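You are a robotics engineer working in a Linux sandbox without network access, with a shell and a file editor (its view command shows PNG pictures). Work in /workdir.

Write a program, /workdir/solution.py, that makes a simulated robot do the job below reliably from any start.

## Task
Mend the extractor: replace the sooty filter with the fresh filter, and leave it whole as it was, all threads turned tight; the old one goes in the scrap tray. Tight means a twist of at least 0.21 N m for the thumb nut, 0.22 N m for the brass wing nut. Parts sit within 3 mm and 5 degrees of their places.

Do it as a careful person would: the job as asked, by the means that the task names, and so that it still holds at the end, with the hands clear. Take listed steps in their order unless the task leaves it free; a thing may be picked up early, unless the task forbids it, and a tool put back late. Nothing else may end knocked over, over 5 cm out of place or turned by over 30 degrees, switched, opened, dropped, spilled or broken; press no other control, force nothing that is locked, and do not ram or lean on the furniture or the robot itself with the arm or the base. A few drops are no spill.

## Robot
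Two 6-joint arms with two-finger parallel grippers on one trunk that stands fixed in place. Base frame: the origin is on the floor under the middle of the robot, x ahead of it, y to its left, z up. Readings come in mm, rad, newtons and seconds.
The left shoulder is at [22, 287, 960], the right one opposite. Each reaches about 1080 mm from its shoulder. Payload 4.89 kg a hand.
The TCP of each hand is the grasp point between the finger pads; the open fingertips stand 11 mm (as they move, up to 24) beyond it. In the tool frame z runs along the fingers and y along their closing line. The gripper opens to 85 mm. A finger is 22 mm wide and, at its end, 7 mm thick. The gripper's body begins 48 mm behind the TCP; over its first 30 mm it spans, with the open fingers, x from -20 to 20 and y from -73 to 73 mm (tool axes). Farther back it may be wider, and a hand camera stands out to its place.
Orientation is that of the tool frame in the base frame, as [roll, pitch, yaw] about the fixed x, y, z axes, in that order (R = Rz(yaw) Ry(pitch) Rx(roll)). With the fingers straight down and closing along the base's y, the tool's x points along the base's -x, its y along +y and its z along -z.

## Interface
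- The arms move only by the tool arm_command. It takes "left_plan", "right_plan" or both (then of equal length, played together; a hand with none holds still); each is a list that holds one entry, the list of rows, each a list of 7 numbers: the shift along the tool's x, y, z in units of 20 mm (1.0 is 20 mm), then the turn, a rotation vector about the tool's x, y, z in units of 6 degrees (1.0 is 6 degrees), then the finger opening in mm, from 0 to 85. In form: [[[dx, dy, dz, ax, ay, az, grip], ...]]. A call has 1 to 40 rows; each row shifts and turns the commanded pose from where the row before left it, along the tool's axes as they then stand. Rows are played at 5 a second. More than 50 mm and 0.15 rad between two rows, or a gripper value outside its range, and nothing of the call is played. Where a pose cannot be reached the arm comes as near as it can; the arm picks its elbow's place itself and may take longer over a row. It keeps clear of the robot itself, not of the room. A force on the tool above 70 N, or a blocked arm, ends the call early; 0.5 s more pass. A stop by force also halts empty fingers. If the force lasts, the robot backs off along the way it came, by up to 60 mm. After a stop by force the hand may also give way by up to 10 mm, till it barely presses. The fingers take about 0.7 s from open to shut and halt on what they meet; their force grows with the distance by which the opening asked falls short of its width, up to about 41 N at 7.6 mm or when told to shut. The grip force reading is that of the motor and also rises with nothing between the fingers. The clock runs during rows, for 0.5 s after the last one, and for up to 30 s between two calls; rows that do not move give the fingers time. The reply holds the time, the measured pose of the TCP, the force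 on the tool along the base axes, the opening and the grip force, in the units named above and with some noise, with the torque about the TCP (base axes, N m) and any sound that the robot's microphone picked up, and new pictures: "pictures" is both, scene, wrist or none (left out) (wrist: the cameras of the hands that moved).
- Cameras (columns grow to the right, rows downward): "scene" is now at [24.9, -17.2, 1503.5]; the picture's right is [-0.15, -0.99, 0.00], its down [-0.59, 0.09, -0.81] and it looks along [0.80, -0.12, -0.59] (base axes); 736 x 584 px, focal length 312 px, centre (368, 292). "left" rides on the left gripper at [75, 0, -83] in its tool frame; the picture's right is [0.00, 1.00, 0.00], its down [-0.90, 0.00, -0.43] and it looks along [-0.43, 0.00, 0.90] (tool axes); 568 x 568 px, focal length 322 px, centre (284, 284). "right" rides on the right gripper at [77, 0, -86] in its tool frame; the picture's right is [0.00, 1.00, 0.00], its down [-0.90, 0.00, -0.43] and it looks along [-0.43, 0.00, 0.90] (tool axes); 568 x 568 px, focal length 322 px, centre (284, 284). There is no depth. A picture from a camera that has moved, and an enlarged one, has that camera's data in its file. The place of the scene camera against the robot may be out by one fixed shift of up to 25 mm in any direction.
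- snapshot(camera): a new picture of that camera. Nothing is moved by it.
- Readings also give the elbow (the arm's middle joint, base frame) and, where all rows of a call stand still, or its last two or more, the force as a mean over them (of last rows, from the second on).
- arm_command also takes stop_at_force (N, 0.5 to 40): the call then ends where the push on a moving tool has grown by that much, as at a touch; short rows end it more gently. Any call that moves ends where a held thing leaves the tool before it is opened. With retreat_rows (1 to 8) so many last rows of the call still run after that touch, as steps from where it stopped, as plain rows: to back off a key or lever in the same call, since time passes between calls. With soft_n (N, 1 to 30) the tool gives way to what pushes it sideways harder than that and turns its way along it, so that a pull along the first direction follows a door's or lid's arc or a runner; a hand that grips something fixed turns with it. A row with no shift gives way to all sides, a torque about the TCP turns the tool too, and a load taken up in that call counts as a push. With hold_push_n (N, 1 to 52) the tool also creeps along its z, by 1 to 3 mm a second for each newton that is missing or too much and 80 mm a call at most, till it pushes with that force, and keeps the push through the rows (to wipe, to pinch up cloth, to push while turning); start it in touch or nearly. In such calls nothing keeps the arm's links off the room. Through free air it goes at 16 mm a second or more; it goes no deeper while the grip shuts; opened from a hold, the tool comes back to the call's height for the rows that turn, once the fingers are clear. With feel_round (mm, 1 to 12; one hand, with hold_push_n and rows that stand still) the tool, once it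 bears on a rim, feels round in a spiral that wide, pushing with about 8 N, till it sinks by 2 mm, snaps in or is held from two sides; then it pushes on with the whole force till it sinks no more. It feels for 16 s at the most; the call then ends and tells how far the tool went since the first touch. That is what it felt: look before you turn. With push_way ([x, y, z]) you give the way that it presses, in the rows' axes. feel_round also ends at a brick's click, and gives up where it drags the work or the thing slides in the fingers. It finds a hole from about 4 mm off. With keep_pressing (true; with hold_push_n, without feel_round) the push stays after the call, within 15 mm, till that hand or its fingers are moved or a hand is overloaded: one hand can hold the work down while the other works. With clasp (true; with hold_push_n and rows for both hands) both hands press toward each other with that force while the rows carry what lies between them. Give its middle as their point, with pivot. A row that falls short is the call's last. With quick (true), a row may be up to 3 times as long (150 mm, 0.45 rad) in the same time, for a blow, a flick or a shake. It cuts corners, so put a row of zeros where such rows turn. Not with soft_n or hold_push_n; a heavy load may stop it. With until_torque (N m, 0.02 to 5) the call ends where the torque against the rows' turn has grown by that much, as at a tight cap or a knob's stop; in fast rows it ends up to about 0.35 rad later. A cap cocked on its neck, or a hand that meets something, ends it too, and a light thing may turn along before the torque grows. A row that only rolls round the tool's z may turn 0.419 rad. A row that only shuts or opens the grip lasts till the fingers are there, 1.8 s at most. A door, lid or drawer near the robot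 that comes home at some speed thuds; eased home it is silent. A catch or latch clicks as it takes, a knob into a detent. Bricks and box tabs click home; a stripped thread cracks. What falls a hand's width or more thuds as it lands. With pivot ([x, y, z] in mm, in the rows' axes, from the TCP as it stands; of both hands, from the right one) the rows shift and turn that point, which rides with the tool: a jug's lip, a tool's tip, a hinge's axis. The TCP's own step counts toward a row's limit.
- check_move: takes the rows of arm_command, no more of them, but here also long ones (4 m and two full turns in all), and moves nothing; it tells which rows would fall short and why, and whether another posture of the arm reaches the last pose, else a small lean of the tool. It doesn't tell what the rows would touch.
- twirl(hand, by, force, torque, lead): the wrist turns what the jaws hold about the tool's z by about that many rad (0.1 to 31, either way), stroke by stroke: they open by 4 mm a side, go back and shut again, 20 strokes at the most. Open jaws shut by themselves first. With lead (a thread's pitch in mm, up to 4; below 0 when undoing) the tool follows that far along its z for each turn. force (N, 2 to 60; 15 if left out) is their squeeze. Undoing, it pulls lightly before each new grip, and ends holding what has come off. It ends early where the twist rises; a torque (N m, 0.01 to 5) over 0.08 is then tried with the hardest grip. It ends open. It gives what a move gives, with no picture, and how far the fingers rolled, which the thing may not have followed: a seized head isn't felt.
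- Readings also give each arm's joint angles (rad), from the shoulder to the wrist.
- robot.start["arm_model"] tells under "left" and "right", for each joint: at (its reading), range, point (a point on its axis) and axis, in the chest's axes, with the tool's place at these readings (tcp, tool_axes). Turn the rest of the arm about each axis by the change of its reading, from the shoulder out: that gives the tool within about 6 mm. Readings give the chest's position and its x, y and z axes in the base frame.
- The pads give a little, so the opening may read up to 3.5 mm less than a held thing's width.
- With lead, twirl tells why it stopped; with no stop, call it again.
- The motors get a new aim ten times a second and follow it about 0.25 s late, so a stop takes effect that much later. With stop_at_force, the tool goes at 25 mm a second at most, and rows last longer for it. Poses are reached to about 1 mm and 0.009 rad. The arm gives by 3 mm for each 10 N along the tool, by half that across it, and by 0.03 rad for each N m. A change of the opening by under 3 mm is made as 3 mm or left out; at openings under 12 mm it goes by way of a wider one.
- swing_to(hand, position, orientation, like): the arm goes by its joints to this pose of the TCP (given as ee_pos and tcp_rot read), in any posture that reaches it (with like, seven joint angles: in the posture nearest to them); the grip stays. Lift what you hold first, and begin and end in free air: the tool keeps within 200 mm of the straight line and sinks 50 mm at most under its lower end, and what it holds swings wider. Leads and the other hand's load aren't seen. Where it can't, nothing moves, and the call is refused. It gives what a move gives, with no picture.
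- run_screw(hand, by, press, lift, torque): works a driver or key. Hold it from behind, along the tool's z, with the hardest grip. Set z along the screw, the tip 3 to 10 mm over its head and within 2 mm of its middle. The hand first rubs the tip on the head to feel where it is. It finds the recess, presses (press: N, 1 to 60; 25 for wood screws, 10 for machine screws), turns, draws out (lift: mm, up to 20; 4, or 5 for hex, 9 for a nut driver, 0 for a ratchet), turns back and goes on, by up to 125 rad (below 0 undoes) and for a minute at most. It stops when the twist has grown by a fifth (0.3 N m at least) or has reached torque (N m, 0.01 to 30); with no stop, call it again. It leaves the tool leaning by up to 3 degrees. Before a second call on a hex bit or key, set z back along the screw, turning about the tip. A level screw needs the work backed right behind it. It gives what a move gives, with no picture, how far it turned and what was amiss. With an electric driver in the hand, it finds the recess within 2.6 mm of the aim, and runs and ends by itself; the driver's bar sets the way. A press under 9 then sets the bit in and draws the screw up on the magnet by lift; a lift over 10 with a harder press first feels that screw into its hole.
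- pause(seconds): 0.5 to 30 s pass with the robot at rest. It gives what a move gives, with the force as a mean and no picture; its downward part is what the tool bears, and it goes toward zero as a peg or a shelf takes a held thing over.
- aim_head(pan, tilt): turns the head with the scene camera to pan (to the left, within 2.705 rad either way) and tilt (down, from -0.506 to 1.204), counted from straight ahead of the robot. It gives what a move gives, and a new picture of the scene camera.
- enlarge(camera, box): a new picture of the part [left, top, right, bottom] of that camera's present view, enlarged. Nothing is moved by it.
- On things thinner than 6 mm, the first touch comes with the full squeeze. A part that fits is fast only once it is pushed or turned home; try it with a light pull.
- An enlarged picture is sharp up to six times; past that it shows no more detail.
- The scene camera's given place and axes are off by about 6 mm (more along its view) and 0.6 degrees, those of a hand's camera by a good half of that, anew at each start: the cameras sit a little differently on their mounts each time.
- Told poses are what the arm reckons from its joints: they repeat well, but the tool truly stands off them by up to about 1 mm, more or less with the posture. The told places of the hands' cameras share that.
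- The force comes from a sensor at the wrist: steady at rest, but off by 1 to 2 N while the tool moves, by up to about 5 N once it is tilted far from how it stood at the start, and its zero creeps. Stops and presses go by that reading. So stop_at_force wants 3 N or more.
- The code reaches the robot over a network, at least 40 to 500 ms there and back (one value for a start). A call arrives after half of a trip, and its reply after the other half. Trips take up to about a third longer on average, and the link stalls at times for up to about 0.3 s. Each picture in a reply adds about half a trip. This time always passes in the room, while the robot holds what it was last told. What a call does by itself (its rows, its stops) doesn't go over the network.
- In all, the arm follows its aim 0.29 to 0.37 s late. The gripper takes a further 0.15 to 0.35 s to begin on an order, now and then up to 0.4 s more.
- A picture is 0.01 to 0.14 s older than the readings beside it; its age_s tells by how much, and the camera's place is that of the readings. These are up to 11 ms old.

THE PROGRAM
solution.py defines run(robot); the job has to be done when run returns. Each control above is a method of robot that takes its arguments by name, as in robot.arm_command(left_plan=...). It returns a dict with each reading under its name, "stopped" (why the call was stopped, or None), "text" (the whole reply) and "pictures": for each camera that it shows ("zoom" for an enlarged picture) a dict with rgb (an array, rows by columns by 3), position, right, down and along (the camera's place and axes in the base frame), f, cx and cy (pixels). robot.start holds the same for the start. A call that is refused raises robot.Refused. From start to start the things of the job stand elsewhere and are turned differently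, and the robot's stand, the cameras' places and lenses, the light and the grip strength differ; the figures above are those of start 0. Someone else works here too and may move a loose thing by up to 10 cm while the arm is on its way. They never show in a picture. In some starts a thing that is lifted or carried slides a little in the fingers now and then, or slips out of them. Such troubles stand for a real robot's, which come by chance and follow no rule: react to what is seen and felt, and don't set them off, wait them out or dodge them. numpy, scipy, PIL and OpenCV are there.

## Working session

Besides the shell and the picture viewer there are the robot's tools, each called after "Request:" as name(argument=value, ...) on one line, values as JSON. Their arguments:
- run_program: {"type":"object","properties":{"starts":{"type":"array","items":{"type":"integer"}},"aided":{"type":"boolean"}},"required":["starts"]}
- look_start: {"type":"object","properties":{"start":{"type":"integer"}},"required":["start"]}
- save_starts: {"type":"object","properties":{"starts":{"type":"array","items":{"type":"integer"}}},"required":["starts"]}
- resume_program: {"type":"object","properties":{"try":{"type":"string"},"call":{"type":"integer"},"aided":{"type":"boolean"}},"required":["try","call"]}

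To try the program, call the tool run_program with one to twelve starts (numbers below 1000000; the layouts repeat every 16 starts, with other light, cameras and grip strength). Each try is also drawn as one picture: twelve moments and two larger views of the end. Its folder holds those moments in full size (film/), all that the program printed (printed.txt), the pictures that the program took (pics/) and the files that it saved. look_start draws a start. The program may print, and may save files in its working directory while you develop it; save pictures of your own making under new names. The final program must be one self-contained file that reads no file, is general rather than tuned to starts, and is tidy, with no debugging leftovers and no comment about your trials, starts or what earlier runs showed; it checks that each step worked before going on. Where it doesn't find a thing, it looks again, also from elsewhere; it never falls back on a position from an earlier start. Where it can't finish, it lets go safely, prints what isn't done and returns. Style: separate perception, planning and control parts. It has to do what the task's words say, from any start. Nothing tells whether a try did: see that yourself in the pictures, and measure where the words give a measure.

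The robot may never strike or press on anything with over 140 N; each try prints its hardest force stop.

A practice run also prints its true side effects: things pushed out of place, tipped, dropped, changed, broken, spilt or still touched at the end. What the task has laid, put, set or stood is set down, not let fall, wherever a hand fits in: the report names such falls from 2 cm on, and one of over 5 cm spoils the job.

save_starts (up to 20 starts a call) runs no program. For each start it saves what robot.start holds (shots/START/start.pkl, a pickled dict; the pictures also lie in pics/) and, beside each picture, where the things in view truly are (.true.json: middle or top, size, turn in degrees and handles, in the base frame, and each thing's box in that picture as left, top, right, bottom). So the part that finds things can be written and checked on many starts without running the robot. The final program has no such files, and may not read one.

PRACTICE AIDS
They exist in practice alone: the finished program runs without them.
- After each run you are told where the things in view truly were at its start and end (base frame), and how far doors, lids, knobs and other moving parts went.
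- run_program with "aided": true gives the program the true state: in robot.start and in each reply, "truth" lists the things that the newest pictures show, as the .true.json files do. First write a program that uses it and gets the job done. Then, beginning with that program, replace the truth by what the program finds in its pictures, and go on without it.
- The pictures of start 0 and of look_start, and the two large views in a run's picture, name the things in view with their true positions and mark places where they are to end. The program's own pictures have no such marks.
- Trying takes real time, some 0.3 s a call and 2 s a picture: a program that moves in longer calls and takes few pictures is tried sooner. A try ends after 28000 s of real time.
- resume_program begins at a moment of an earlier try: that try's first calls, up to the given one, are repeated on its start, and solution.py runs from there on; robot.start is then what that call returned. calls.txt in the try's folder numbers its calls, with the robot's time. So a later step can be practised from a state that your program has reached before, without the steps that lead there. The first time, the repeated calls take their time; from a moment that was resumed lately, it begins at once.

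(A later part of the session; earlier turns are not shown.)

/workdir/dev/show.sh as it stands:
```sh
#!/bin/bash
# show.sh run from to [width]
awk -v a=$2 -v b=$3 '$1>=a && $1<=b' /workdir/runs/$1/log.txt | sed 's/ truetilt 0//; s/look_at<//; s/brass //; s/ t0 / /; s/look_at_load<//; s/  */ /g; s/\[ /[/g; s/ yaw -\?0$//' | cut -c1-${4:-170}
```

```bash
cd /workdir; dev/show.sh 030_start7 0 2000 | grep -v "stroke h" | awk '$1>800' | head -50
```

```text
 801.8 #371 release filter lid p92 sup 0.64 [750.7 -164.5 899.9] y-75 ERR [-0.3 0.5 -0.1]
 801.8 #371 === scrap sooty filter real 496
 807.0 #372 travel left [747.4 103.7 1108.2] h162 l15 off 0.8
 807.0 #373 confirm filter p93 sup 0.63 [765.4 98.4 976.6] y-48 ERR [-1.6 0.4 1.1]
 811.2 #376 approach filter p94 sup 0.80 [766.5 98. 975.9] y-48 ERR [-0.5 0. 0.4]
 824.8 #380 travel left [610.8 254.4 1031.9] h180 l15 off 0.8
 824.8 #381 confirm scrap tray p95 sup 0.74 [616.8 259.2 901. ] y-45 ERR [-0.2 3.2 1. ]
 826.4 #382 travel left [611.8 259.2 1030.6] h180 l15 off 0.8
 826.4 #383 confirm scrap tray p96 sup 0.91 [616. 255.7 900.9] y-45 ERR [-1. -0.3 0.9]
 826.4 #384 check_load filter p97 sup 0.80 [618.2 259.5 949. ] y-30 t1 ERR [-0.3 0.6 -0.5]
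 832.5 #387 lower -> -0.4 lat [0.2 0.2] w 57.2
 836.0 #390 release filter p98 sup 0.84 [614.9 256.7 903.9] y-30 ERR [-0.1 0.7 0.4]
 836.0 #390 === fit fresh filter real 512
 839.9 #391 travel left [732. -46.4 1032.6] h180 l8 off 1.0
 839.9 #392 confirm filter p99 sup 0.68 [740.6 -45.8 900.9] y-45 ERR [-1.4 0.2 1.4]
 844.1 #395 approach filter p100 sup 0.78 [742.4 -45.8 899.5] y-45 ERR [0.4 0.2 -0. ]
 854.7 #399 travel left [761.9 98.9 1188.1] h162 l8 off 1.2
 854.7 #400 confirm extractor housing p101 sup 0.86 [765.4 98.2 900.5] y-48 ERR [-0.6 -0.8 1. ]
 854.7 #401 check_load filter p102 sup 0.83 [763.7 98.9 1106.8] y-63 t1 ERR [-0.5 0.4 0.3]
 865.0 #404 lower -> -1.7 lat [0.3 -0. ] w 57.5
 868.5 #407 release filter p103 sup 0.69 [765.6 98.5 975.9] y-63 ERR [0.6 -0.5 0.4]
 868.5 #407 === fit lid real 526
 873.4 #408 travel left [734.2 -154.8 980.6] h150 l15 off 0.6
 873.4 #409 confirm filter lid p104 sup 0.63 [751.1 -164.7 899.8] y-75 ERR [0.1 0.3 -0.2]
 877.4 #412 approach filter lid p105 sup 0.66 [752.5 -165.1 898.8] y-75 ERR [1.5 -0.1 -1.2]
 888.1 #416 travel left [759.6 100.1 1139.7] h162 l15 off 1.7
 888.1 #417 confirm extractor housing p106 sup 0.80 [765.2 98.3 900.1] y-48 ERR [-0.8 -0.7 0.6]
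 888.1 #418 check_load filter lid p107 sup 0.73 [762.7 98.8 1109.2] y-63 t1 ERR [0.9 -0.3 0.2]
 893.2 #421 lower -> 27.9 lat [-0.2 0.1] w 26.8
 914.1 #422 FEEL moved [1.6 -0.8 -30. ] w 26.8
 918.0 #425 release filter lid p108 sup 0.74 [765.5 98.2 1060.8] y-63 ERR [-0.5 0.2 -0.2]
 918.0 #425 === fit thumb nut real 554
 922.6 #426 travel left [614.9 44.9 978.7] h195 l8 off 0.8
 922.6 #427 confirm thumb nut p109 sup 0.79 [624.5 47.6 899.7] y-135 ERR [0.5 0.6 -0.3]
 926.5 #430 approach thumb nut p110 sup 0.80 [624.4 47.8 899.6] y-135 ERR [0.4 0.8 -0.4]
 936.4 #434 travel left [762. 99.3 1136.6] h162 l8 off 1.6
 936.4 #435 confirm extractor housing p111 sup 0.83 [765.5 98.4 900.1] y-48 ERR [-0.5 -0.6 0.6]
 936.4 #436 check_load thumb nut p112 sup 0.80 [766. 99.6 1105.7] y-168 t1 ERR [2.2 -0.4 -1.3]
 941.6 #439 lower -> 10.6 lat [0.5 -0.4] w 29.5
 943.4 #440 !! heard: thud, thud, thud
 945.3 #441 !! heard: thud, thud
 945.3 #442 release thumb nut p113 sup 0.17 [757.1 92.1 1086.9] y-168 no truth
 945.3 #442 >>> Trying again: the thumb nut did not stay where it was put.
 948.7 #445 locate thumb nut p114 sup 0.24 [759.5 102.4 1086.9] y-168 no truth
 953.9 #447 travel left [350. 450. 1260.] h180 l-0 off 2.8
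 953.9 #448 locate thumb nut p116 sup 0.18 [770.4 89.4 1086.9] y-168 no truth
 953.9 #450 hunt<locate thumb nut p118 sup 0.60 [639.8 152.6 902.6] y-168 no truth
 962.0 #451 travel left [624.2 163.1 980.6] h147 l15 off 1.5
 962.0 #452 confirm thumb nut p119 sup 0.17 [649.9 150.8 901.9] y-168 no truth
 962.0 #454 hunt<find thumb nut p121 sup 0.56 [713.8 260.5 903.2] y-168 no truth
```

```bash
cd /workdir && wc -l src/* && cat src/p1_geometry.py src/p2_perception.py
```

```text
  373 src/p1_geometry.py
  339 src/p2_perception.py
  327 src/p3_planning.py
  428 src/p4_control.py
  144 src/p5_job.py
 1611 total
"""Replace the filter of a bench fume extractor with a two-armed robot.

The file has five parts: geometry (poses and models of the things), perception
(poses from pictures), planning (reach, clearance, grasps, routes), control
(arm motions and hand skills) and the job itself. Units are mm, rad, N and N m.
"""
import itertools
from contextlib import suppress
from dataclasses import dataclass, replace
from functools import cached_property, lru_cache, partial, reduce

import cv2
import numpy as np
from scipy.ndimage import median_filter
from scipy.spatial.transform import Rotation

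# =============================================================================
# Geometry
# =============================================================================

DEG = np.pi / 180
X, Y, Z = np.eye(3)


class Trouble(Exception):
    """A step did not work out."""


def pose(place=(0, 0, 0), axes=np.eye(3)):
    T = np.eye(4)
    T[:3, :3], T[:3, 3] = axes, place
    return T


def turn(axis, angle):
    return Rotation.from_rotvec(np.asarray(axis, float) * angle).as_matrix()


def upright(place, yaw=0.0):
    return pose(place, turn(Z, yaw))


def inverse(T):
    return pose(-T[:3, :3].T @ T[:3, 3], T[:3, :3].T)


def apply(T, points):
    return np.asarray(points, float) @ T[:3, :3].T + T[:3, 3]


def shifted(T, by):
    return pose(T[:3, 3] + by, T[:3, :3])


def place_of(T):
    return T[:3, 3].copy()


def yaw_of(T):
    return np.arctan2(T[1, 0] - T[0, 1], T[0, 0] + T[1, 1])


def tilt_of(T):
    return np.arccos(np.clip(T[2, 2], -1, 1))


def gap_between(A, B):
    return np.linalg.norm(A[:3, 3] - B[:3, 3])


def swung(T, about, angle):
    """A pose turned about the vertical through a point."""
    return upright(about, angle) @ shifted(T, -np.asarray(about))


def wrap(angle, period=2 * np.pi):
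    return (angle + period / 2) % period - period / 2


def spread(start, end, spacing):
    """Points at even spacing on a line, without its ends."""
    count = max(1, int(round(np.linalg.norm(end - start) / spacing)))
    return start + np.outer((np.arange(count) + 0.5) / count, end - start)


def lines(ends, spacing):
    """Points and tangents on straight edges."""
    runs = [spread(a, b, spacing) for a, b in ends]
    ways = [np.tile((b - a) / np.linalg.norm(b - a), (len(run), 1)) for (a, b), run in zip(ends, runs)]
    return list(zip(runs, ways))


class Frustum:
    """A cylinder or cut cone on the z axis through `at`, with an optional bore."""

    def __init__(self, low, high, radius, top_radius=None, bore=0.0, at=(0, 0)):
        self.low, self.high, self.bore = low, high, bore
        self.radii = (radius, radius if top_radius is None else top_radius)
        self.at = np.array([*at, 0.0])

    def distance(self, points):
        r = np.hypot(points[..., 0] - self.at[0], points[..., 1] - self.at[1])
        z = points[..., 2]
        radial = r - np.interp(z, (self.low, self.high), self.radii)
        if self.bore:
            radial = np.maximum(radial, self.bore - r)
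        return np.maximum(radial, np.maximum(self.low - z, z - self.high))

    def ring(self, radius, height, spacing):
        angles = np.linspace(0, 2 * np.pi, max(10, int(2 * np.pi * radius / spacing)), endpoint=False)
        out = np.c_[np.cos(angles), np.sin(angles), 0 * angles]
        return self.at + radius * out + height * Z, np.cross(Z, out)

    def contours(self, eye, spacing):
        found = [self.ring(r, z, spacing) for r, z in zip(self.radii, (self.low, self.high))]
        if self.bore:
            found += [self.ring(self.bore, z, spacing) for z in (self.low, self.high)]
        ex, ey, ez = eye - self.at
        slope = (self.radii[1] - self.radii[0]) / (self.high - self.low)
        ratio = (self.radii[0] + slope * (ez - self.low)) / max(np.hypot(ex, ey), 1e-6)
        if abs(ratio) < 1:
            for side in (-1, 1):
                out = turn(Z, np.arctan2(ey, ex) + side * np.arccos(ratio))[:, 0]
                ends = [self.at + r * out + z * Z for r, z in zip(self.radii, (self.low, self.high))]
                found += lines([ends], spacing)
        return found

    def skin(self, spacing):
        heights = np.linspace(self.low, self.high, 2 + int((self.high - self.low) / spacing))
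        return np.vstack([self.ring(np.interp(z, (self.low, self.high), self.radii), z, spacing)[0] for z in heights])


class Prism:
    """A convex polygon (anticlockwise, in the xy plane of `frame`) drawn out along z."""

    def __init__(self, corners, low, high, frame=np.eye(4)):
        corners = np.array(corners, float)
        sides = np.roll(corners, -1, 0) - corners
        normals = np.c_[sides[:, 1], -sides[:, 0], 0 * sides[:, 0]] / np.hypot(*sides.T)[:, None]
        self.faces = [apply(frame, np.c_[corners, np.full(len(corners), z)]) for z in (low, high)]
        self.normals = np.vstack([normals, -Z, Z]) @ frame[:3, :3].T
        self.offsets = np.sum(self.normals * np.vstack([self.faces[0], self.faces[0][0], self.faces[1][0]]), 1)

    def distance(self, points):
        return reduce(np.maximum, (points @ normal - offset for normal, offset in zip(self.normals, self.offsets)))

    def contours(self, eye, spacing):
        ends = [pair for face in self.faces for pair in zip(face, np.roll(face, -1, 0))]
        return lines(ends + list(zip(*self.faces)), spacing)

    def skin(self, spacing):
        return np.vstack(self.faces + [points for points, _ in self.contours(None, spacing)])


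def box(xs, ys, zs, frame=np.eye(4)):
    (x0, x1), (y0, y1) = sorted(xs), sorted(ys)
    return Prism([(x0, y0), (x1, y0), (x1, y1), (x0, y1)], *zs, frame)


class Shape:
    """A thing's model: a union of simple solids, its main colour, and whether it looks alike all round."""

    def __init__(self, solids, colour=None, is_round=False):
        self.solids, self.colour, self.is_round = solids, colour, is_round

    def distance(self, points):
        """Signed distance; too small, never too large, near corners."""
        return reduce(np.minimum, (solid.distance(points) for solid in self.solids))

    @cached_property
    def skin(self):
        return np.vstack(self.solid_skins)

    @cached_property
    def solid_skins(self):
        return [solid.skin(7.0) for solid in self.solids]

    @cached_property
    def middle(self):
        return (self.skin.min(0) + self.skin.max(0)) / 2

    @cached_property
    def size(self):
        return np.linalg.norm(self.skin - self.middle, axis=1).max()

    @cached_property
    def core(self):
        """Points well inside the main solid."""
        skin = self.solid_skins[0]
        skin = skin[np.linspace(0, len(skin) - 1, 40).astype(int)]
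        return skin.mean(0) + 0.7 * (skin - skin.mean(0))


@dataclass(eq=False)
class Body:
    shape: Shape
    pose: np.ndarray

    def distance(self, points):
        return self.shape.distance(apply(inverse(self.pose), points))

    def nearness(self, coordinates, limit):
        """The distance, up to a limit, of many points given as arrays of x, y and z."""
        def within(values, skin):
            bounds = zip(values, skin.min(0) - limit, skin.max(0) + limit)
            return np.flatnonzero(reduce(np.logical_and, ((v > low) & (v < high) for v, low, high in bounds)))

        flat = coordinates.reshape(3, -1)
        found = np.full(flat.shape[1], float(limit))
        near = within(flat, apply(self.pose, self.shape.skin))
        local = self.pose[:3, :3].T @ (flat[:, near] - self.pose[:3, 3:])
        for solid, skin in zip(self.shape.solids, self.shape.solid_skins) if len(near) else ():
            nearer = within(local, skin)
            found[near[nearer]] = np.minimum(found[near[nearer]], solid.distance(local[:, nearer].T))
        return found.reshape(coordinates.shape[1:])

    @property
    def middle(self):
        return apply(self.pose, self.shape.middle)


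# The extractor's parts. Each origin is the middle of the part's underside.
DECK = 76.0
STUD_OFFSET, STUD_TOP, ROD_TOP = 83.0, DECK + 18, DECK + 115
FLANGE, FILTER_HEIGHT, LID_HEIGHT = 4.0, 85.0, 16.0
PITCH = 1.25
TRAY_FLOOR = 4.0


def threaded_pin(x, top):
    return [Frustum(DECK, top - 1, 4.0, at=(x, 0)), Frustum(top - 1, top, 4.0, 3.0, at=(x, 0))]


def point_symmetric(half):
    return half + [(-x, -y) for x, y in half]


def wing(yaw):
    outline = [(7, 3), (12, 4), (18, 11), (18, 20), (13.3, 21), (6.5, 11)]
    return Prism(outline, -2, 2, pose(axes=turn(Z, yaw) @ turn(X, np.pi / 2)))


CASE = Shape([box((-106.7, 106.7), (-64.2, 64.2), (0.8, DECK - 0.8))], 'teal')
HOUSING = Shape(CASE.solids + threaded_pin(0, ROD_TOP) + threaded_pin(-STUD_OFFSET, STUD_TOP)
                + threaded_pin(STUD_OFFSET, STUD_TOP), 'teal')
FLANGE_OUTLINE = point_symmetric([(97.7, -8), (97.7, 8), (85.5, 18), (20, 53), (-20, 53), (-85.5, 18)])
COWL = Shape([Frustum(FLANGE, 124.3, 43), Frustum(124.3, 144, 43, 25.5), Frustum(144, 172, 25.5),
              Prism(FLANGE_OUTLINE, 0, FLANGE)], 'grey')
FILTER = Shape([Frustum(5, 80, 28, bore=17), Frustum(0, 5, 29, bore=17), Frustum(80, 85, 29, bore=17)], 'dark', True)
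LID = Shape([Frustum(0, 4, 29, bore=5), Frustum(4, LID_HEIGHT, 14, bore=5)], 'grey', True)
THUMB_NUT = Shape([Frustum(5, 18, 15, bore=4.4), Frustum(0, 5, 9, bore=4.4)], 'dark', True)
WING_NUT = Shape([Frustum(0, 10.5, 8.3, bore=4.4), wing(0), wing(np.pi)], 'brass')
TRAY = Shape([Prism(point_symmetric([(57, -62), (57, 62), (52, 67), (-52, 67)]), 2, 29.5)], 'red')
CLOSED_EXTRACTOR = Shape(CASE.solids + [Frustum(DECK + solid.low, DECK + solid.high, *solid.radii)
                                        for solid in COWL.solids[:3]], 'teal')
# The bench top, and the zones behind and beside the extractor that the arms keep out of.
SURROUNDINGS = [Shape([box(*extent)]) for extent in (
    ((-900, 900), (-500, 340), (-60, 0)), ((-900, 900), (340, 400), (-60, 900)),
    ((-500, 500), (160, 340), (0, 250)), ((285, 900), (-65, 340), (0, 110)))]


@dataclass(frozen=True)
class Kind:
    """How a kind of part is held, and how it sits on the extractor."""
    shape: Shape
    width: float       # between the fingers
    opening: int       # of the fingers before the grip
    floor: float       # height of the fingertips over the part's underside
    rise: float        # lift that frees it from what it sits over
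    rim: float         # height over its seat at which it catches when off centre
    lead: float = 0.0  # height over its seat at which a nut rests before it is turned
    tight: float = 0.0  # least twist that a nut must be given
    firm: float = 0.0  # twist that is aimed at


COWL_KIND = Kind(COWL, 51, 85, 145, 119, STUD_TOP - DECK)
FILTER_KIND = Kind(FILTER, 58, 85, 60, ROD_TOP - DECK, 8)
LID_KIND = Kind(LID, 28, 54, 6.5, 30, 30)
THUMB_KIND = Kind(THUMB_NUT, 29.5, 46, 4.3, 14, 14, 7.5, 0.21, 0.28)
WING_KIND = Kind(WING_NUT, 16.5, 46, 3, 14, 14, 7.5, 0.22, 0.37)


@dataclass(eq=False)
class Part(Body):
    name: str
    kind: Kind
    seat: np.ndarray      # in the housing's frame
    state: str            # 'seated', 'screwed', 'held', 'loose' or 'lost'
    raised: float = 0.0   # how far a nut stands over its seat
    twist: float = 0.0    # the greatest that a nut has been given


class World:
    """What the robot knows of the bench and the things on it."""

    def __init__(self, housing_pose):
        def part(name, kind, x, z, state='seated'):
            return Part(kind.shape, housing_pose @ pose((x, 0, z)), name, kind, pose((x, 0, z)), state)

        self.housing = Body(HOUSING, housing_pose)
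        self.tray = None
        self.bench = None
        self.wing_nuts = [part(f'{side} wing nut', WING_KIND, x, DECK + FLANGE, 'screwed')
                          for side, x in (('right', STUD_OFFSET), ('left', -STUD_OFFSET))]
        self.cowl = part('cowl', COWL_KIND, 0, DECK)
        self.thumb_nut = part('thumb nut', THUMB_KIND, 0, DECK + FILTER_HEIGHT + LID_HEIGHT, 'screwed')
        self.lid = part('lid', LID_KIND, 0, DECK + FILTER_HEIGHT)
        self.old_filter = part('sooty filter', FILTER_KIND, 0, DECK)
        self.new_filter = part('fresh filter', FILTER_KIND, 0, DECK, 'lost')
        self.parts = [*self.wing_nuts, self.cowl, self.thumb_nut, self.lid, self.old_filter, self.new_filter]

    def move_housing(self, new_pose):
        change = new_pose @ inverse(self.housing.pose)
        for body in [self.housing] + [part for part in self.parts if part.state in ('seated', 'screwed')]:
            body.pose = change @ body.pose

    @property
    def bench_height(self):
        return self.housing.pose[2, 3]

    def is_in_tray(self, part):
        return self.tray.distance(part.middle * (1, 1, 0) + self.tray.middle * Z) < -8

    def seat_of(self, part):
        return self.housing.pose @ part.seat

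    def things(self, but=None):
        standing = [part for part in self.parts if part.state not in ('held', 'lost')]
        return [body for body in (self.housing, self.tray, *standing) if body not in (None, but)]

    def obstacles(self, but=None):
        return self.things(but) + [Body(shape, self.housing.pose) for shape in SURROUNDINGS]


def fingertip(opening):
    """How far the fingertips stand beyond the TCP."""
    return np.sqrt(57.4 ** 2 - (opening / 2 - 5.5) ** 2) - 32.9


def pads(opening):
    tip = fingertip(opening)
    return [box((-11, 11), (s * opening / 2, s * (opening / 2 + 7.5)), (tip - 37.5, tip)) for s in (-1, 1)]


def link(start, end, half_width):
    """A finger link between two (y, z) joints."""
    way = np.subtract(end, start)
    frame = pose((0, *start), turn(X, np.arctan2(-way[0], way[1])))
    return box((-half_width, half_width), (-6.5, 6.5), (-6, np.linalg.norm(way) + 6), frame)


@lru_cache(maxsize=None)
def hand_shape(opening):
    """The gripper with its camera, in the tool frame."""
    tip = fingertip(opening)
    y, z = opening / 2 + 7.7, tip - 44.6
    swing = np.arctan2(37, 43.9) - np.arctan2(y - 13.2, z + 77.5)
    knuckle_y = 30.6 + 31.5 * np.cos(swing) + 4.1 * np.sin(swing)
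    knuckle_z = -80 + 31.5 * np.sin(swing) - 4.1 * np.cos(swing)
    solids = pads(opening)
    for s in (-1, 1):
        solids += [box((-11, 11), (s * y, s * (y + 6.5)), (tip - 45, tip - 8)),
                   link((s * 13.2, -77.5), (s * y, z), 19.5),
                   link((s * knuckle_y, knuckle_z), (s * (y + 18), z - 5), 13.5)]
    camera = pose((78, 0, -90), turn(Y, -25.6 * DEG))
    return Shape(solids + [Frustum(-200, -90, 38.5), box((-30, 30), (-30, 30), (-90, -60)),
                           box((-53, -31), (-16, 16), (-113, -75)), box((-15, 15), (-15, 15), (-15, 15), camera)])


RESTING_HAND = Shape([Frustum(-300, 25, 95)])
PAD_FACE = [(10.8, -27.5), (10.8, 4.3), (9.9, 7.2), (5.8, 9.3), (-5.8, 9.3), (-9.9, 7.2), (-10.8, 4.3), (-10.8, -27.5)]
OPEN_PADS = Shape([Prism(PAD_FACE, *sorted((s * inner, s * outer)), pose(axes=turn(X, np.pi / 2)))
< truncated lines 380-434 >
...'grey'] = plain * above(wood_warmth - warmth, 0.12, 0.08) * above(green, wood_tone - 1.2, 0.3)
        found['wood'] = plain * (1 - found['dark']) * above(warmth, wood_warmth - 0.12, 0.08)
        found['dark'] = plain * found['dark']
        return found

    def colour_at(self, name, points):
        pixels, _ = self.project(points)
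        return pick(self.colours[name], pixels)

    def edge_maps(self, shrink):
        """Edge strength (0 to 1) for eight directions of the normal, in a shrunk picture."""
        size = np.maximum((self.extent / shrink).astype(int), 8)
        small = cv2.resize(self.tones, tuple(size), interpolation=cv2.INTER_AREA)
        gx, gy = (cv2.Sobel(small, cv2.CV_32F, *order) / 8 for order in ((1, 0), (0, 1)))
        slopes = [np.abs(gx * np.cos(a) + gy * np.sin(a)).max(2) for a in np.arange(8) * np.pi / 8]
        across = [np.maximum(slopes[k] - slopes[(k + 4) % 8], 0) for k in range(8)]
        return np.array([cv2.GaussianBlur(s / (s + 0.04), (0, 0), 0.8) for s in across]), size / self.extent


def camera_of(picture):
    left, _, right = np.linalg.svd(np.column_stack([picture[key] for key in ('right', 'down', 'along')]))
    return pose(picture['position'], left @ right)


def pick(image, pixels, *layer):
    """The image's values at pixels; 0 outside it."""
    columns, rows = np.moveaxis(np.floor(pixels).astype(int), -1, 0)
    height, width = image.shape[-2:]
    inside = (columns >= 0) & (columns < width) & (rows >= 0) & (rows < height)
    return inside * image[(*layer, rows.clip(0, height - 1), columns.clip(0, width - 1))]


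SIGHT_STEPS = 0.6 * 1.2 ** np.arange(34)


def outline(body, view, others=()):
    """The contour points of a body that the view can show, and their tangents, in the body's frame."""
    eye = apply(inverse(body.pose), view.eye)
    spacing = np.clip(body.shape.size / 14, 1.2, 4.0)
    points, tangents = map(np.vstack, zip(*(c for solid in body.shape.solids for c in solid.contours(eye, spacing))))
    rays = (eye - points) / np.linalg.norm(eye - points, axis=1)[:, None]
    keep = view.shows(view.project(apply(body.pose, points))[0]) & (np.abs(np.sum(rays * tangents, 1)) < 0.95)
    points, tangents, rays = points[keep], tangents[keep], rays[keep]
    steps = np.minimum(SIGHT_STEPS, np.linalg.norm(eye - body.shape.middle) - 45)
    sight = points[:, None] + rays[:, None] * steps[:, None]
    seen = body.shape.distance(sight).min(1, initial=1) > -0.1
    for other in [*others, *([view.hand] if view.hand else [])]:
        seen[seen] = other.distance(apply(body.pose, sight[seen, 4:])).min(1, initial=1) > -0.1
    return points[seen], tangents[seen]


def picture_normals(view, points, tangents):
    pixels, grain = view.project(points)
    way = view.project(points + 0.1 * tangents)[0] - pixels
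    return pixels, np.c_[-way[:, 1], way[:, 0]] / np.hypot(*way.T)[:, None], grain


def nearest_edges(view, pixels, normals, reach):
    """For each contour pixel the offset along its normal of the likeliest edge, and that edge's strength."""
    offsets = np.arange(-int(reach.max()) - 3, int(reach.max()) + 4)
    profile = 0
    for aside in (-2, 0, 2):
        spots = pixels[:, None] - 0.5 + offsets[:, None] * normals[:, None] + aside * (normals[:, ::-1] * (-1, 1))[:, None]
        profile = profile + cv2.remap(view.tones, spots.astype(np.float32), None, cv2.INTER_LINEAR,
                                      borderMode=cv2.BORDER_REPLICATE) / 3
    slope = np.linalg.norm(profile[:, 2:] - profile[:, :-2], axis=2) / 2
    before, here, after = slope[:, :-2], slope[:, 1:-1], slope[:, 2:]
    spot = offsets[2:-2] + 0.5 * (after - before) / np.maximum(2 * here - before - after, 1e-6)
    strength = np.where((here >= before) & (here > after), here ** 2 / (here ** 2 + 0.025 ** 2), 0)
    best = np.argmax(strength * np.exp(-2 * np.minimum((spot / reach[:, None]) ** 2, 50)), 1)[:, None]
    return np.take_along_axis(spot, best, 1)[:, 0], np.take_along_axis(strength, best, 1)[:, 0]


@dataclass
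class Sighting:
    pose: np.ndarray
    support: float


def fit(body, views, doubt, others=(), reach=2.5, start=None):
    """Move a body until its contours lie on the pictures' edges.

    `doubt` is the uncertainty of the body's given pose: three shifts and three
    turns about its middle, along its own axes. `reach` is the first search width.
    """
    doubt, middle = np.asarray(doubt, float), body.shape.middle
    T = body.pose if start is None else start
    support = 0.0
    for round_ in range(9):
        if round_ % 4 == 0:
            outlines = [outline(Body(body.shape, T), view, others) for view in views]
        rows, misses, weights, hits = [], [], [], []
        for view, (points, tangents) in zip(views, outlines):
            if len(points) < 8:
                continue
            world = apply(T, points)
            pixels, normals, grain = picture_normals(view, world, tangents @ T[:3, :3].T)
            noise = np.hypot(max(0.15, body.shape.size / 250), 0.5 * grain)
            width = np.maximum(reach * 0.65 ** round_, 3 * noise)
            offset, strength = nearest_edges(view, pixels, normals, width / grain)
            miss = offset * grain
            across = np.column_stack([np.sum((view.project(world + 0.1 * axis)[0] - pixels) * normals, 1)
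                                      for axis in T[:3, :3].T]) * grain[:, None] / 0.1
            agreement = strength * np.maximum(1 - (miss / width) ** 2, 0) ** 2
            rows.append(np.c_[across, np.cross(points - middle, across)])
            misses.append(miss)
            weights.append(agreement / noise ** 2 * min(1, 30 / len(points)))
            hits.append(agreement)
        if not rows:
            return Sighting(T, 0.0)
        J, miss, weight = np.vstack(rows) * doubt, np.concatenate(misses), np.concatenate(weights)
        away = inverse(body.pose) @ T
        drift = np.r_[apply(away, middle) - middle, Rotation.from_matrix(away[:3, :3]).as_rotvec()]
        step = doubt * np.linalg.solve(J.T @ (J * weight[:, None]) + np.eye(6),
                                       J.T @ (weight * miss) - drift / np.where(doubt > 0, doubt, np.inf))
        T = T @ pose(middle + step[:3], turn(step[3:], 1)) @ pose(-middle)
        support = np.concatenate(hits).mean()
    return Sighting(T, support)


def disc(radius, spacing):
    ticks = np.arange(-int(radius / spacing), int(radius / spacing) + 1) * spacing
    xs, ys = np.meshgrid(ticks, ticks)
    inside = np.hypot(xs, ys) <= radius
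    return np.c_[xs[inside], ys[inside], 0 * xs[inside]]


def peaks(scores, places, apart, count):
    """Indices of the best scores whose places lie apart."""
    scores, found = scores.copy(), []
    while len(found) < count and scores.max() > -np.inf:
        found.append(int(np.argmax(scores)))
        scores[np.linalg.norm(places - places[found[-1]], axis=1) < apart] = -np.inf
    return found


def colour_spots(body, view, radius, count):
    """Poses within a radius at which the view has the body's colour, and less of it all round."""
    shifts = disc(radius, max(body.shape.size / 8, radius / 60))
    core = apply(body.pose, body.shape.core)
    ring = body.middle + Frustum(0, 1, 1).ring(1.3 * body.shape.size, 0, body.shape.size / 3)[0] @ view.camera[:3, :3].T
    inside, around = (view.colour_at(body.shape.colour, points + shifts[:, None]).mean(1) for points in (core, ring))
    best = peaks(inside - 0.6 * around, shifts, body.shape.size * 0.8, count)
    return [shifted(body.pose, shifts[k]) for k in best if inside[k] > 0.4]


def search(shape, guesses, view, radius, doubt, others=()):
    """The best sighting of a shape within a radius, sideways, of one of the guessed poses."""
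    spacing = max(radius / 10, 0.5)
    shifts = disc(radius, spacing)
    maps, scale = view.edge_maps(max(1.0, spacing / view.project(apply(guesses[0], shape.middle))[1] / 1.5))
    scores, poses = [], []
    for guess in guesses:
        points, tangents = outline(Body(shape, guess), view, others)
        if len(points) < 8:
            continue
        world = apply(guess, points)
        _, normals, _ = picture_normals(view, world, tangents @ guess[:3, :3].T)
        layer = np.round(np.arctan2(normals[:, 1], normals[:, 0]) / (np.pi / 8)).astype(int) % 8
        score = pick(maps, view.project(world + shifts[:, None])[0] * scale, layer).mean(1)
        for k in peaks(score, shifts, 3 * spacing, 2):
            scores.append(score[k])
            poses.append(shifted(guess, shifts[k]))
    found = [fit(Body(shape, poses[k]), [view], doubt, others, max(2.0, 2 * spacing)) for k in np.argsort(scores)[::-1][:3]]
    return max(found, key=lambda sighting: sighting.support, default=Sighting(guesses[0], 0.0))


SURE = 0.5
STANDING = (5, 5, 1, 0, 0, 0.1)


class Camera:
    """The scene camera or, with an arm, that hand's camera. `shift` corrects its told place."""

    def __init__(self, robot, arm=None):
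        self.robot, self.arm = robot, arm
        self.name = arm.side if arm else 'scene'
        self.lens = robot.start['pictures'][self.name]
        self.mount = inverse(self.carrier) @ camera_of(self.lens)
        self.shift = np.zeros(3)

    @property
    def carrier(self):
        return self.arm.pose if self.arm else np.eye(4)

    def view(self, place=None, radius=None):
        """A new picture; of a place, enlarged as far as the radius around it allows."""
        window = (0, 0, 0, 0)
        if place is not None:
            whole = View(self.lens, self.carrier @ shifted(self.mount, self.shift))
            pixel, grain = whole.project(place)
            half = np.clip(radius / grain, whole.extent.min() / 14, whole.extent.min() / 2)
            pixel = np.clip(pixel, half, whole.extent - half)
            window = [int(edge) for edge in (*(pixel - half), *(pixel + half))]
        if any(window):
            picture = self.robot.enlarge(camera=self.name, box=window)['pictures']['zoom']
        else:
            picture = self.robot.snapshot(camera=self.name)['pictures'][self.name]
        carrier = camera_of(picture) @ inverse(self.mount)
        hand = Body(hand_shape(round(self.arm.width)), carrier) if self.arm else None
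        return View(picture, carrier @ shifted(self.mount, self.shift), hand)

    def aim(self, place):
        """Turn the head towards a place."""
        ray = place - place_of(self.mount)
        reply = self.robot.aim_head(pan=np.arctan2(ray[1], ray[0]), tilt=np.arctan2(-ray[2], np.hypot(*ray[:2])))
        self.mount = camera_of(reply['pictures'][self.name])

    def calibrate(self):
        """Measure a hand camera's place against the open finger pads."""
        self.shift = np.zeros(3)
        view = self.view(apply(self.arm.pose, -8 * Z), 75)
        tool = view.hand.pose
        view.camera, view.hand = inverse(tool) @ view.camera, Body(Shape(view.hand.shape.solids[2:8]), np.eye(4))
        found = search(OPEN_PADS, [pose(z * Z) for z in np.arange(-16.5, 17, 1.5)], view, 10, (3, 3, 3, 0, 0, 0))
        if found.support > 0.65:
            self.shift = -place_of(found.pose)
        return found.support > 0.65


def turnings(shape, T):
    """A pose in all the turns that look different."""
    count = 1 if shape.is_round else 12 if shape.size < 30 else 18
    return [swung(T, place_of(T), angle) for angle in wrap(np.arange(count) * np.pi / count, np.pi)]


def look_at(camera, body, others, radius=10):
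    """Where a standing thing is, if it is near its known place."""
    view = camera.view(body.middle, body.shape.size + radius)
    guesses = turnings(body.shape, body.pose) if body.shape.size < 30 else [body.pose]
    found = search(body.shape, guesses, view, radius, STANDING, others)
    return found.pose if found.support > SURE else None


def hunt(camera, body, others, radius, height_doubt=0.0):
    """Where a standing thing is, within a wide radius, and at its known height unless that is in doubt."""
    def along_ray(T, rise):
        ray = view.eye - apply(T, shape.middle)
        return shifted(T, rise * ray / ray[2])

    shape, view = body.shape, camera.view(body.middle, radius + body.shape.size)
    doubt = (15, 15, max(height_doubt / 2, np.linalg.norm(view.eye - body.middle) / 100), 0, 0, 0.1)
    spots = [T for T in colour_spots(body, view, radius, 10) if all(o.distance(apply(T, shape.middle)) > 0 for o in others)]
    rises = sorted({0, -height_doubt, height_doubt})
    rough = [search(shape, [T for rise in rises for T in turnings(shape, along_ray(spot, rise))], view,
                    max(20, 0.4 * shape.size), doubt, others) for spot in spots[:8 if shape.size < 60 else 3]]
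    for sighting in sorted(rough, key=lambda sighting: -sighting.support)[:2]:
        view = camera.view(apply(sighting.pose, shape.middle), shape.size + 15)
        found = search(shape, [sighting.pose], view, 8, doubt, others)
        if found.support > SURE:
            return found.pose if height_doubt else along_ray(found.pose, body.pose[2, 3] - found.pose[2, 3])
    return None


def look_at_load(camera, load):
    """How a held part sits in the tool frame."""
    view = camera.view(apply(camera.arm.pose, load.middle), load.shape.size + 10)
    expected = view.hand.pose @ load.pose
    guesses = [shifted(expected, z * Z) for z in (0, -3, 3, -6)]
    found = search(load.shape, guesses, view, 6, (3, 3, 3, 0.02, 0.02, 0 if load.shape.is_round else 0.1))
    return inverse(view.hand.pose) @ found.pose if found.support > SURE - 0.1 else None


class Bench:
    """A map of the bare bench top around a frame that lies on it."""
    CELL, SPAN = 4.0, 500

    def __init__(self, view, frame):
        self.frame = frame
        xs, ys = np.meshgrid(*[np.arange(-self.SPAN, self.SPAN, self.CELL) + self.CELL / 2] * 2)
        pixels = view.project(apply(frame, np.dstack([xs, ys, 0 * xs])))[0]
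        tone = cv2.GaussianBlur(pick(view.tones.mean(2), pixels), (0, 0), 0.9)
        slopes = np.gradient(tone)
        long_edges = np.hypot(median_filter(slopes[0], (1, 41)), median_filter(slopes[1], (41, 1)))
        wood, near = pick(view.colours['wood'], pixels) > 0.5, np.hypot(xs, ys) < 200
        bare = wood & (np.hypot(*slopes) < 0.11) & (tone > np.median(tone[wood & near]) - 0.4)
        _, marks, stats, _ = cv2.connectedComponentsWithStats((~bare).astype(np.uint8))
        bare = (bare | (stats[marks, cv2.CC_STAT_AREA] < 15)) & (long_edges < 0.042)
        bare = cv2.morphologyEx(bare.astype(np.uint8), cv2.MORPH_OPEN, cv2.getStructuringElement(cv2.MORPH_ELLIPSE, (9, 9)))
        _, patches = cv2.connectedComponents(bare)
        top = np.isin(patches, patches[near & (patches > 0)])
        self.rooms = cv2.distanceTransform(top.astype(np.uint8), cv2.DIST_L2, 5) * self.CELL

    def room_at(self, points):
        """The distance from points to the nearest edge or thing."""
        return pick(self.rooms, (apply(inverse(self.frame), points)[..., :2] + self.SPAN) / self.CELL)
```

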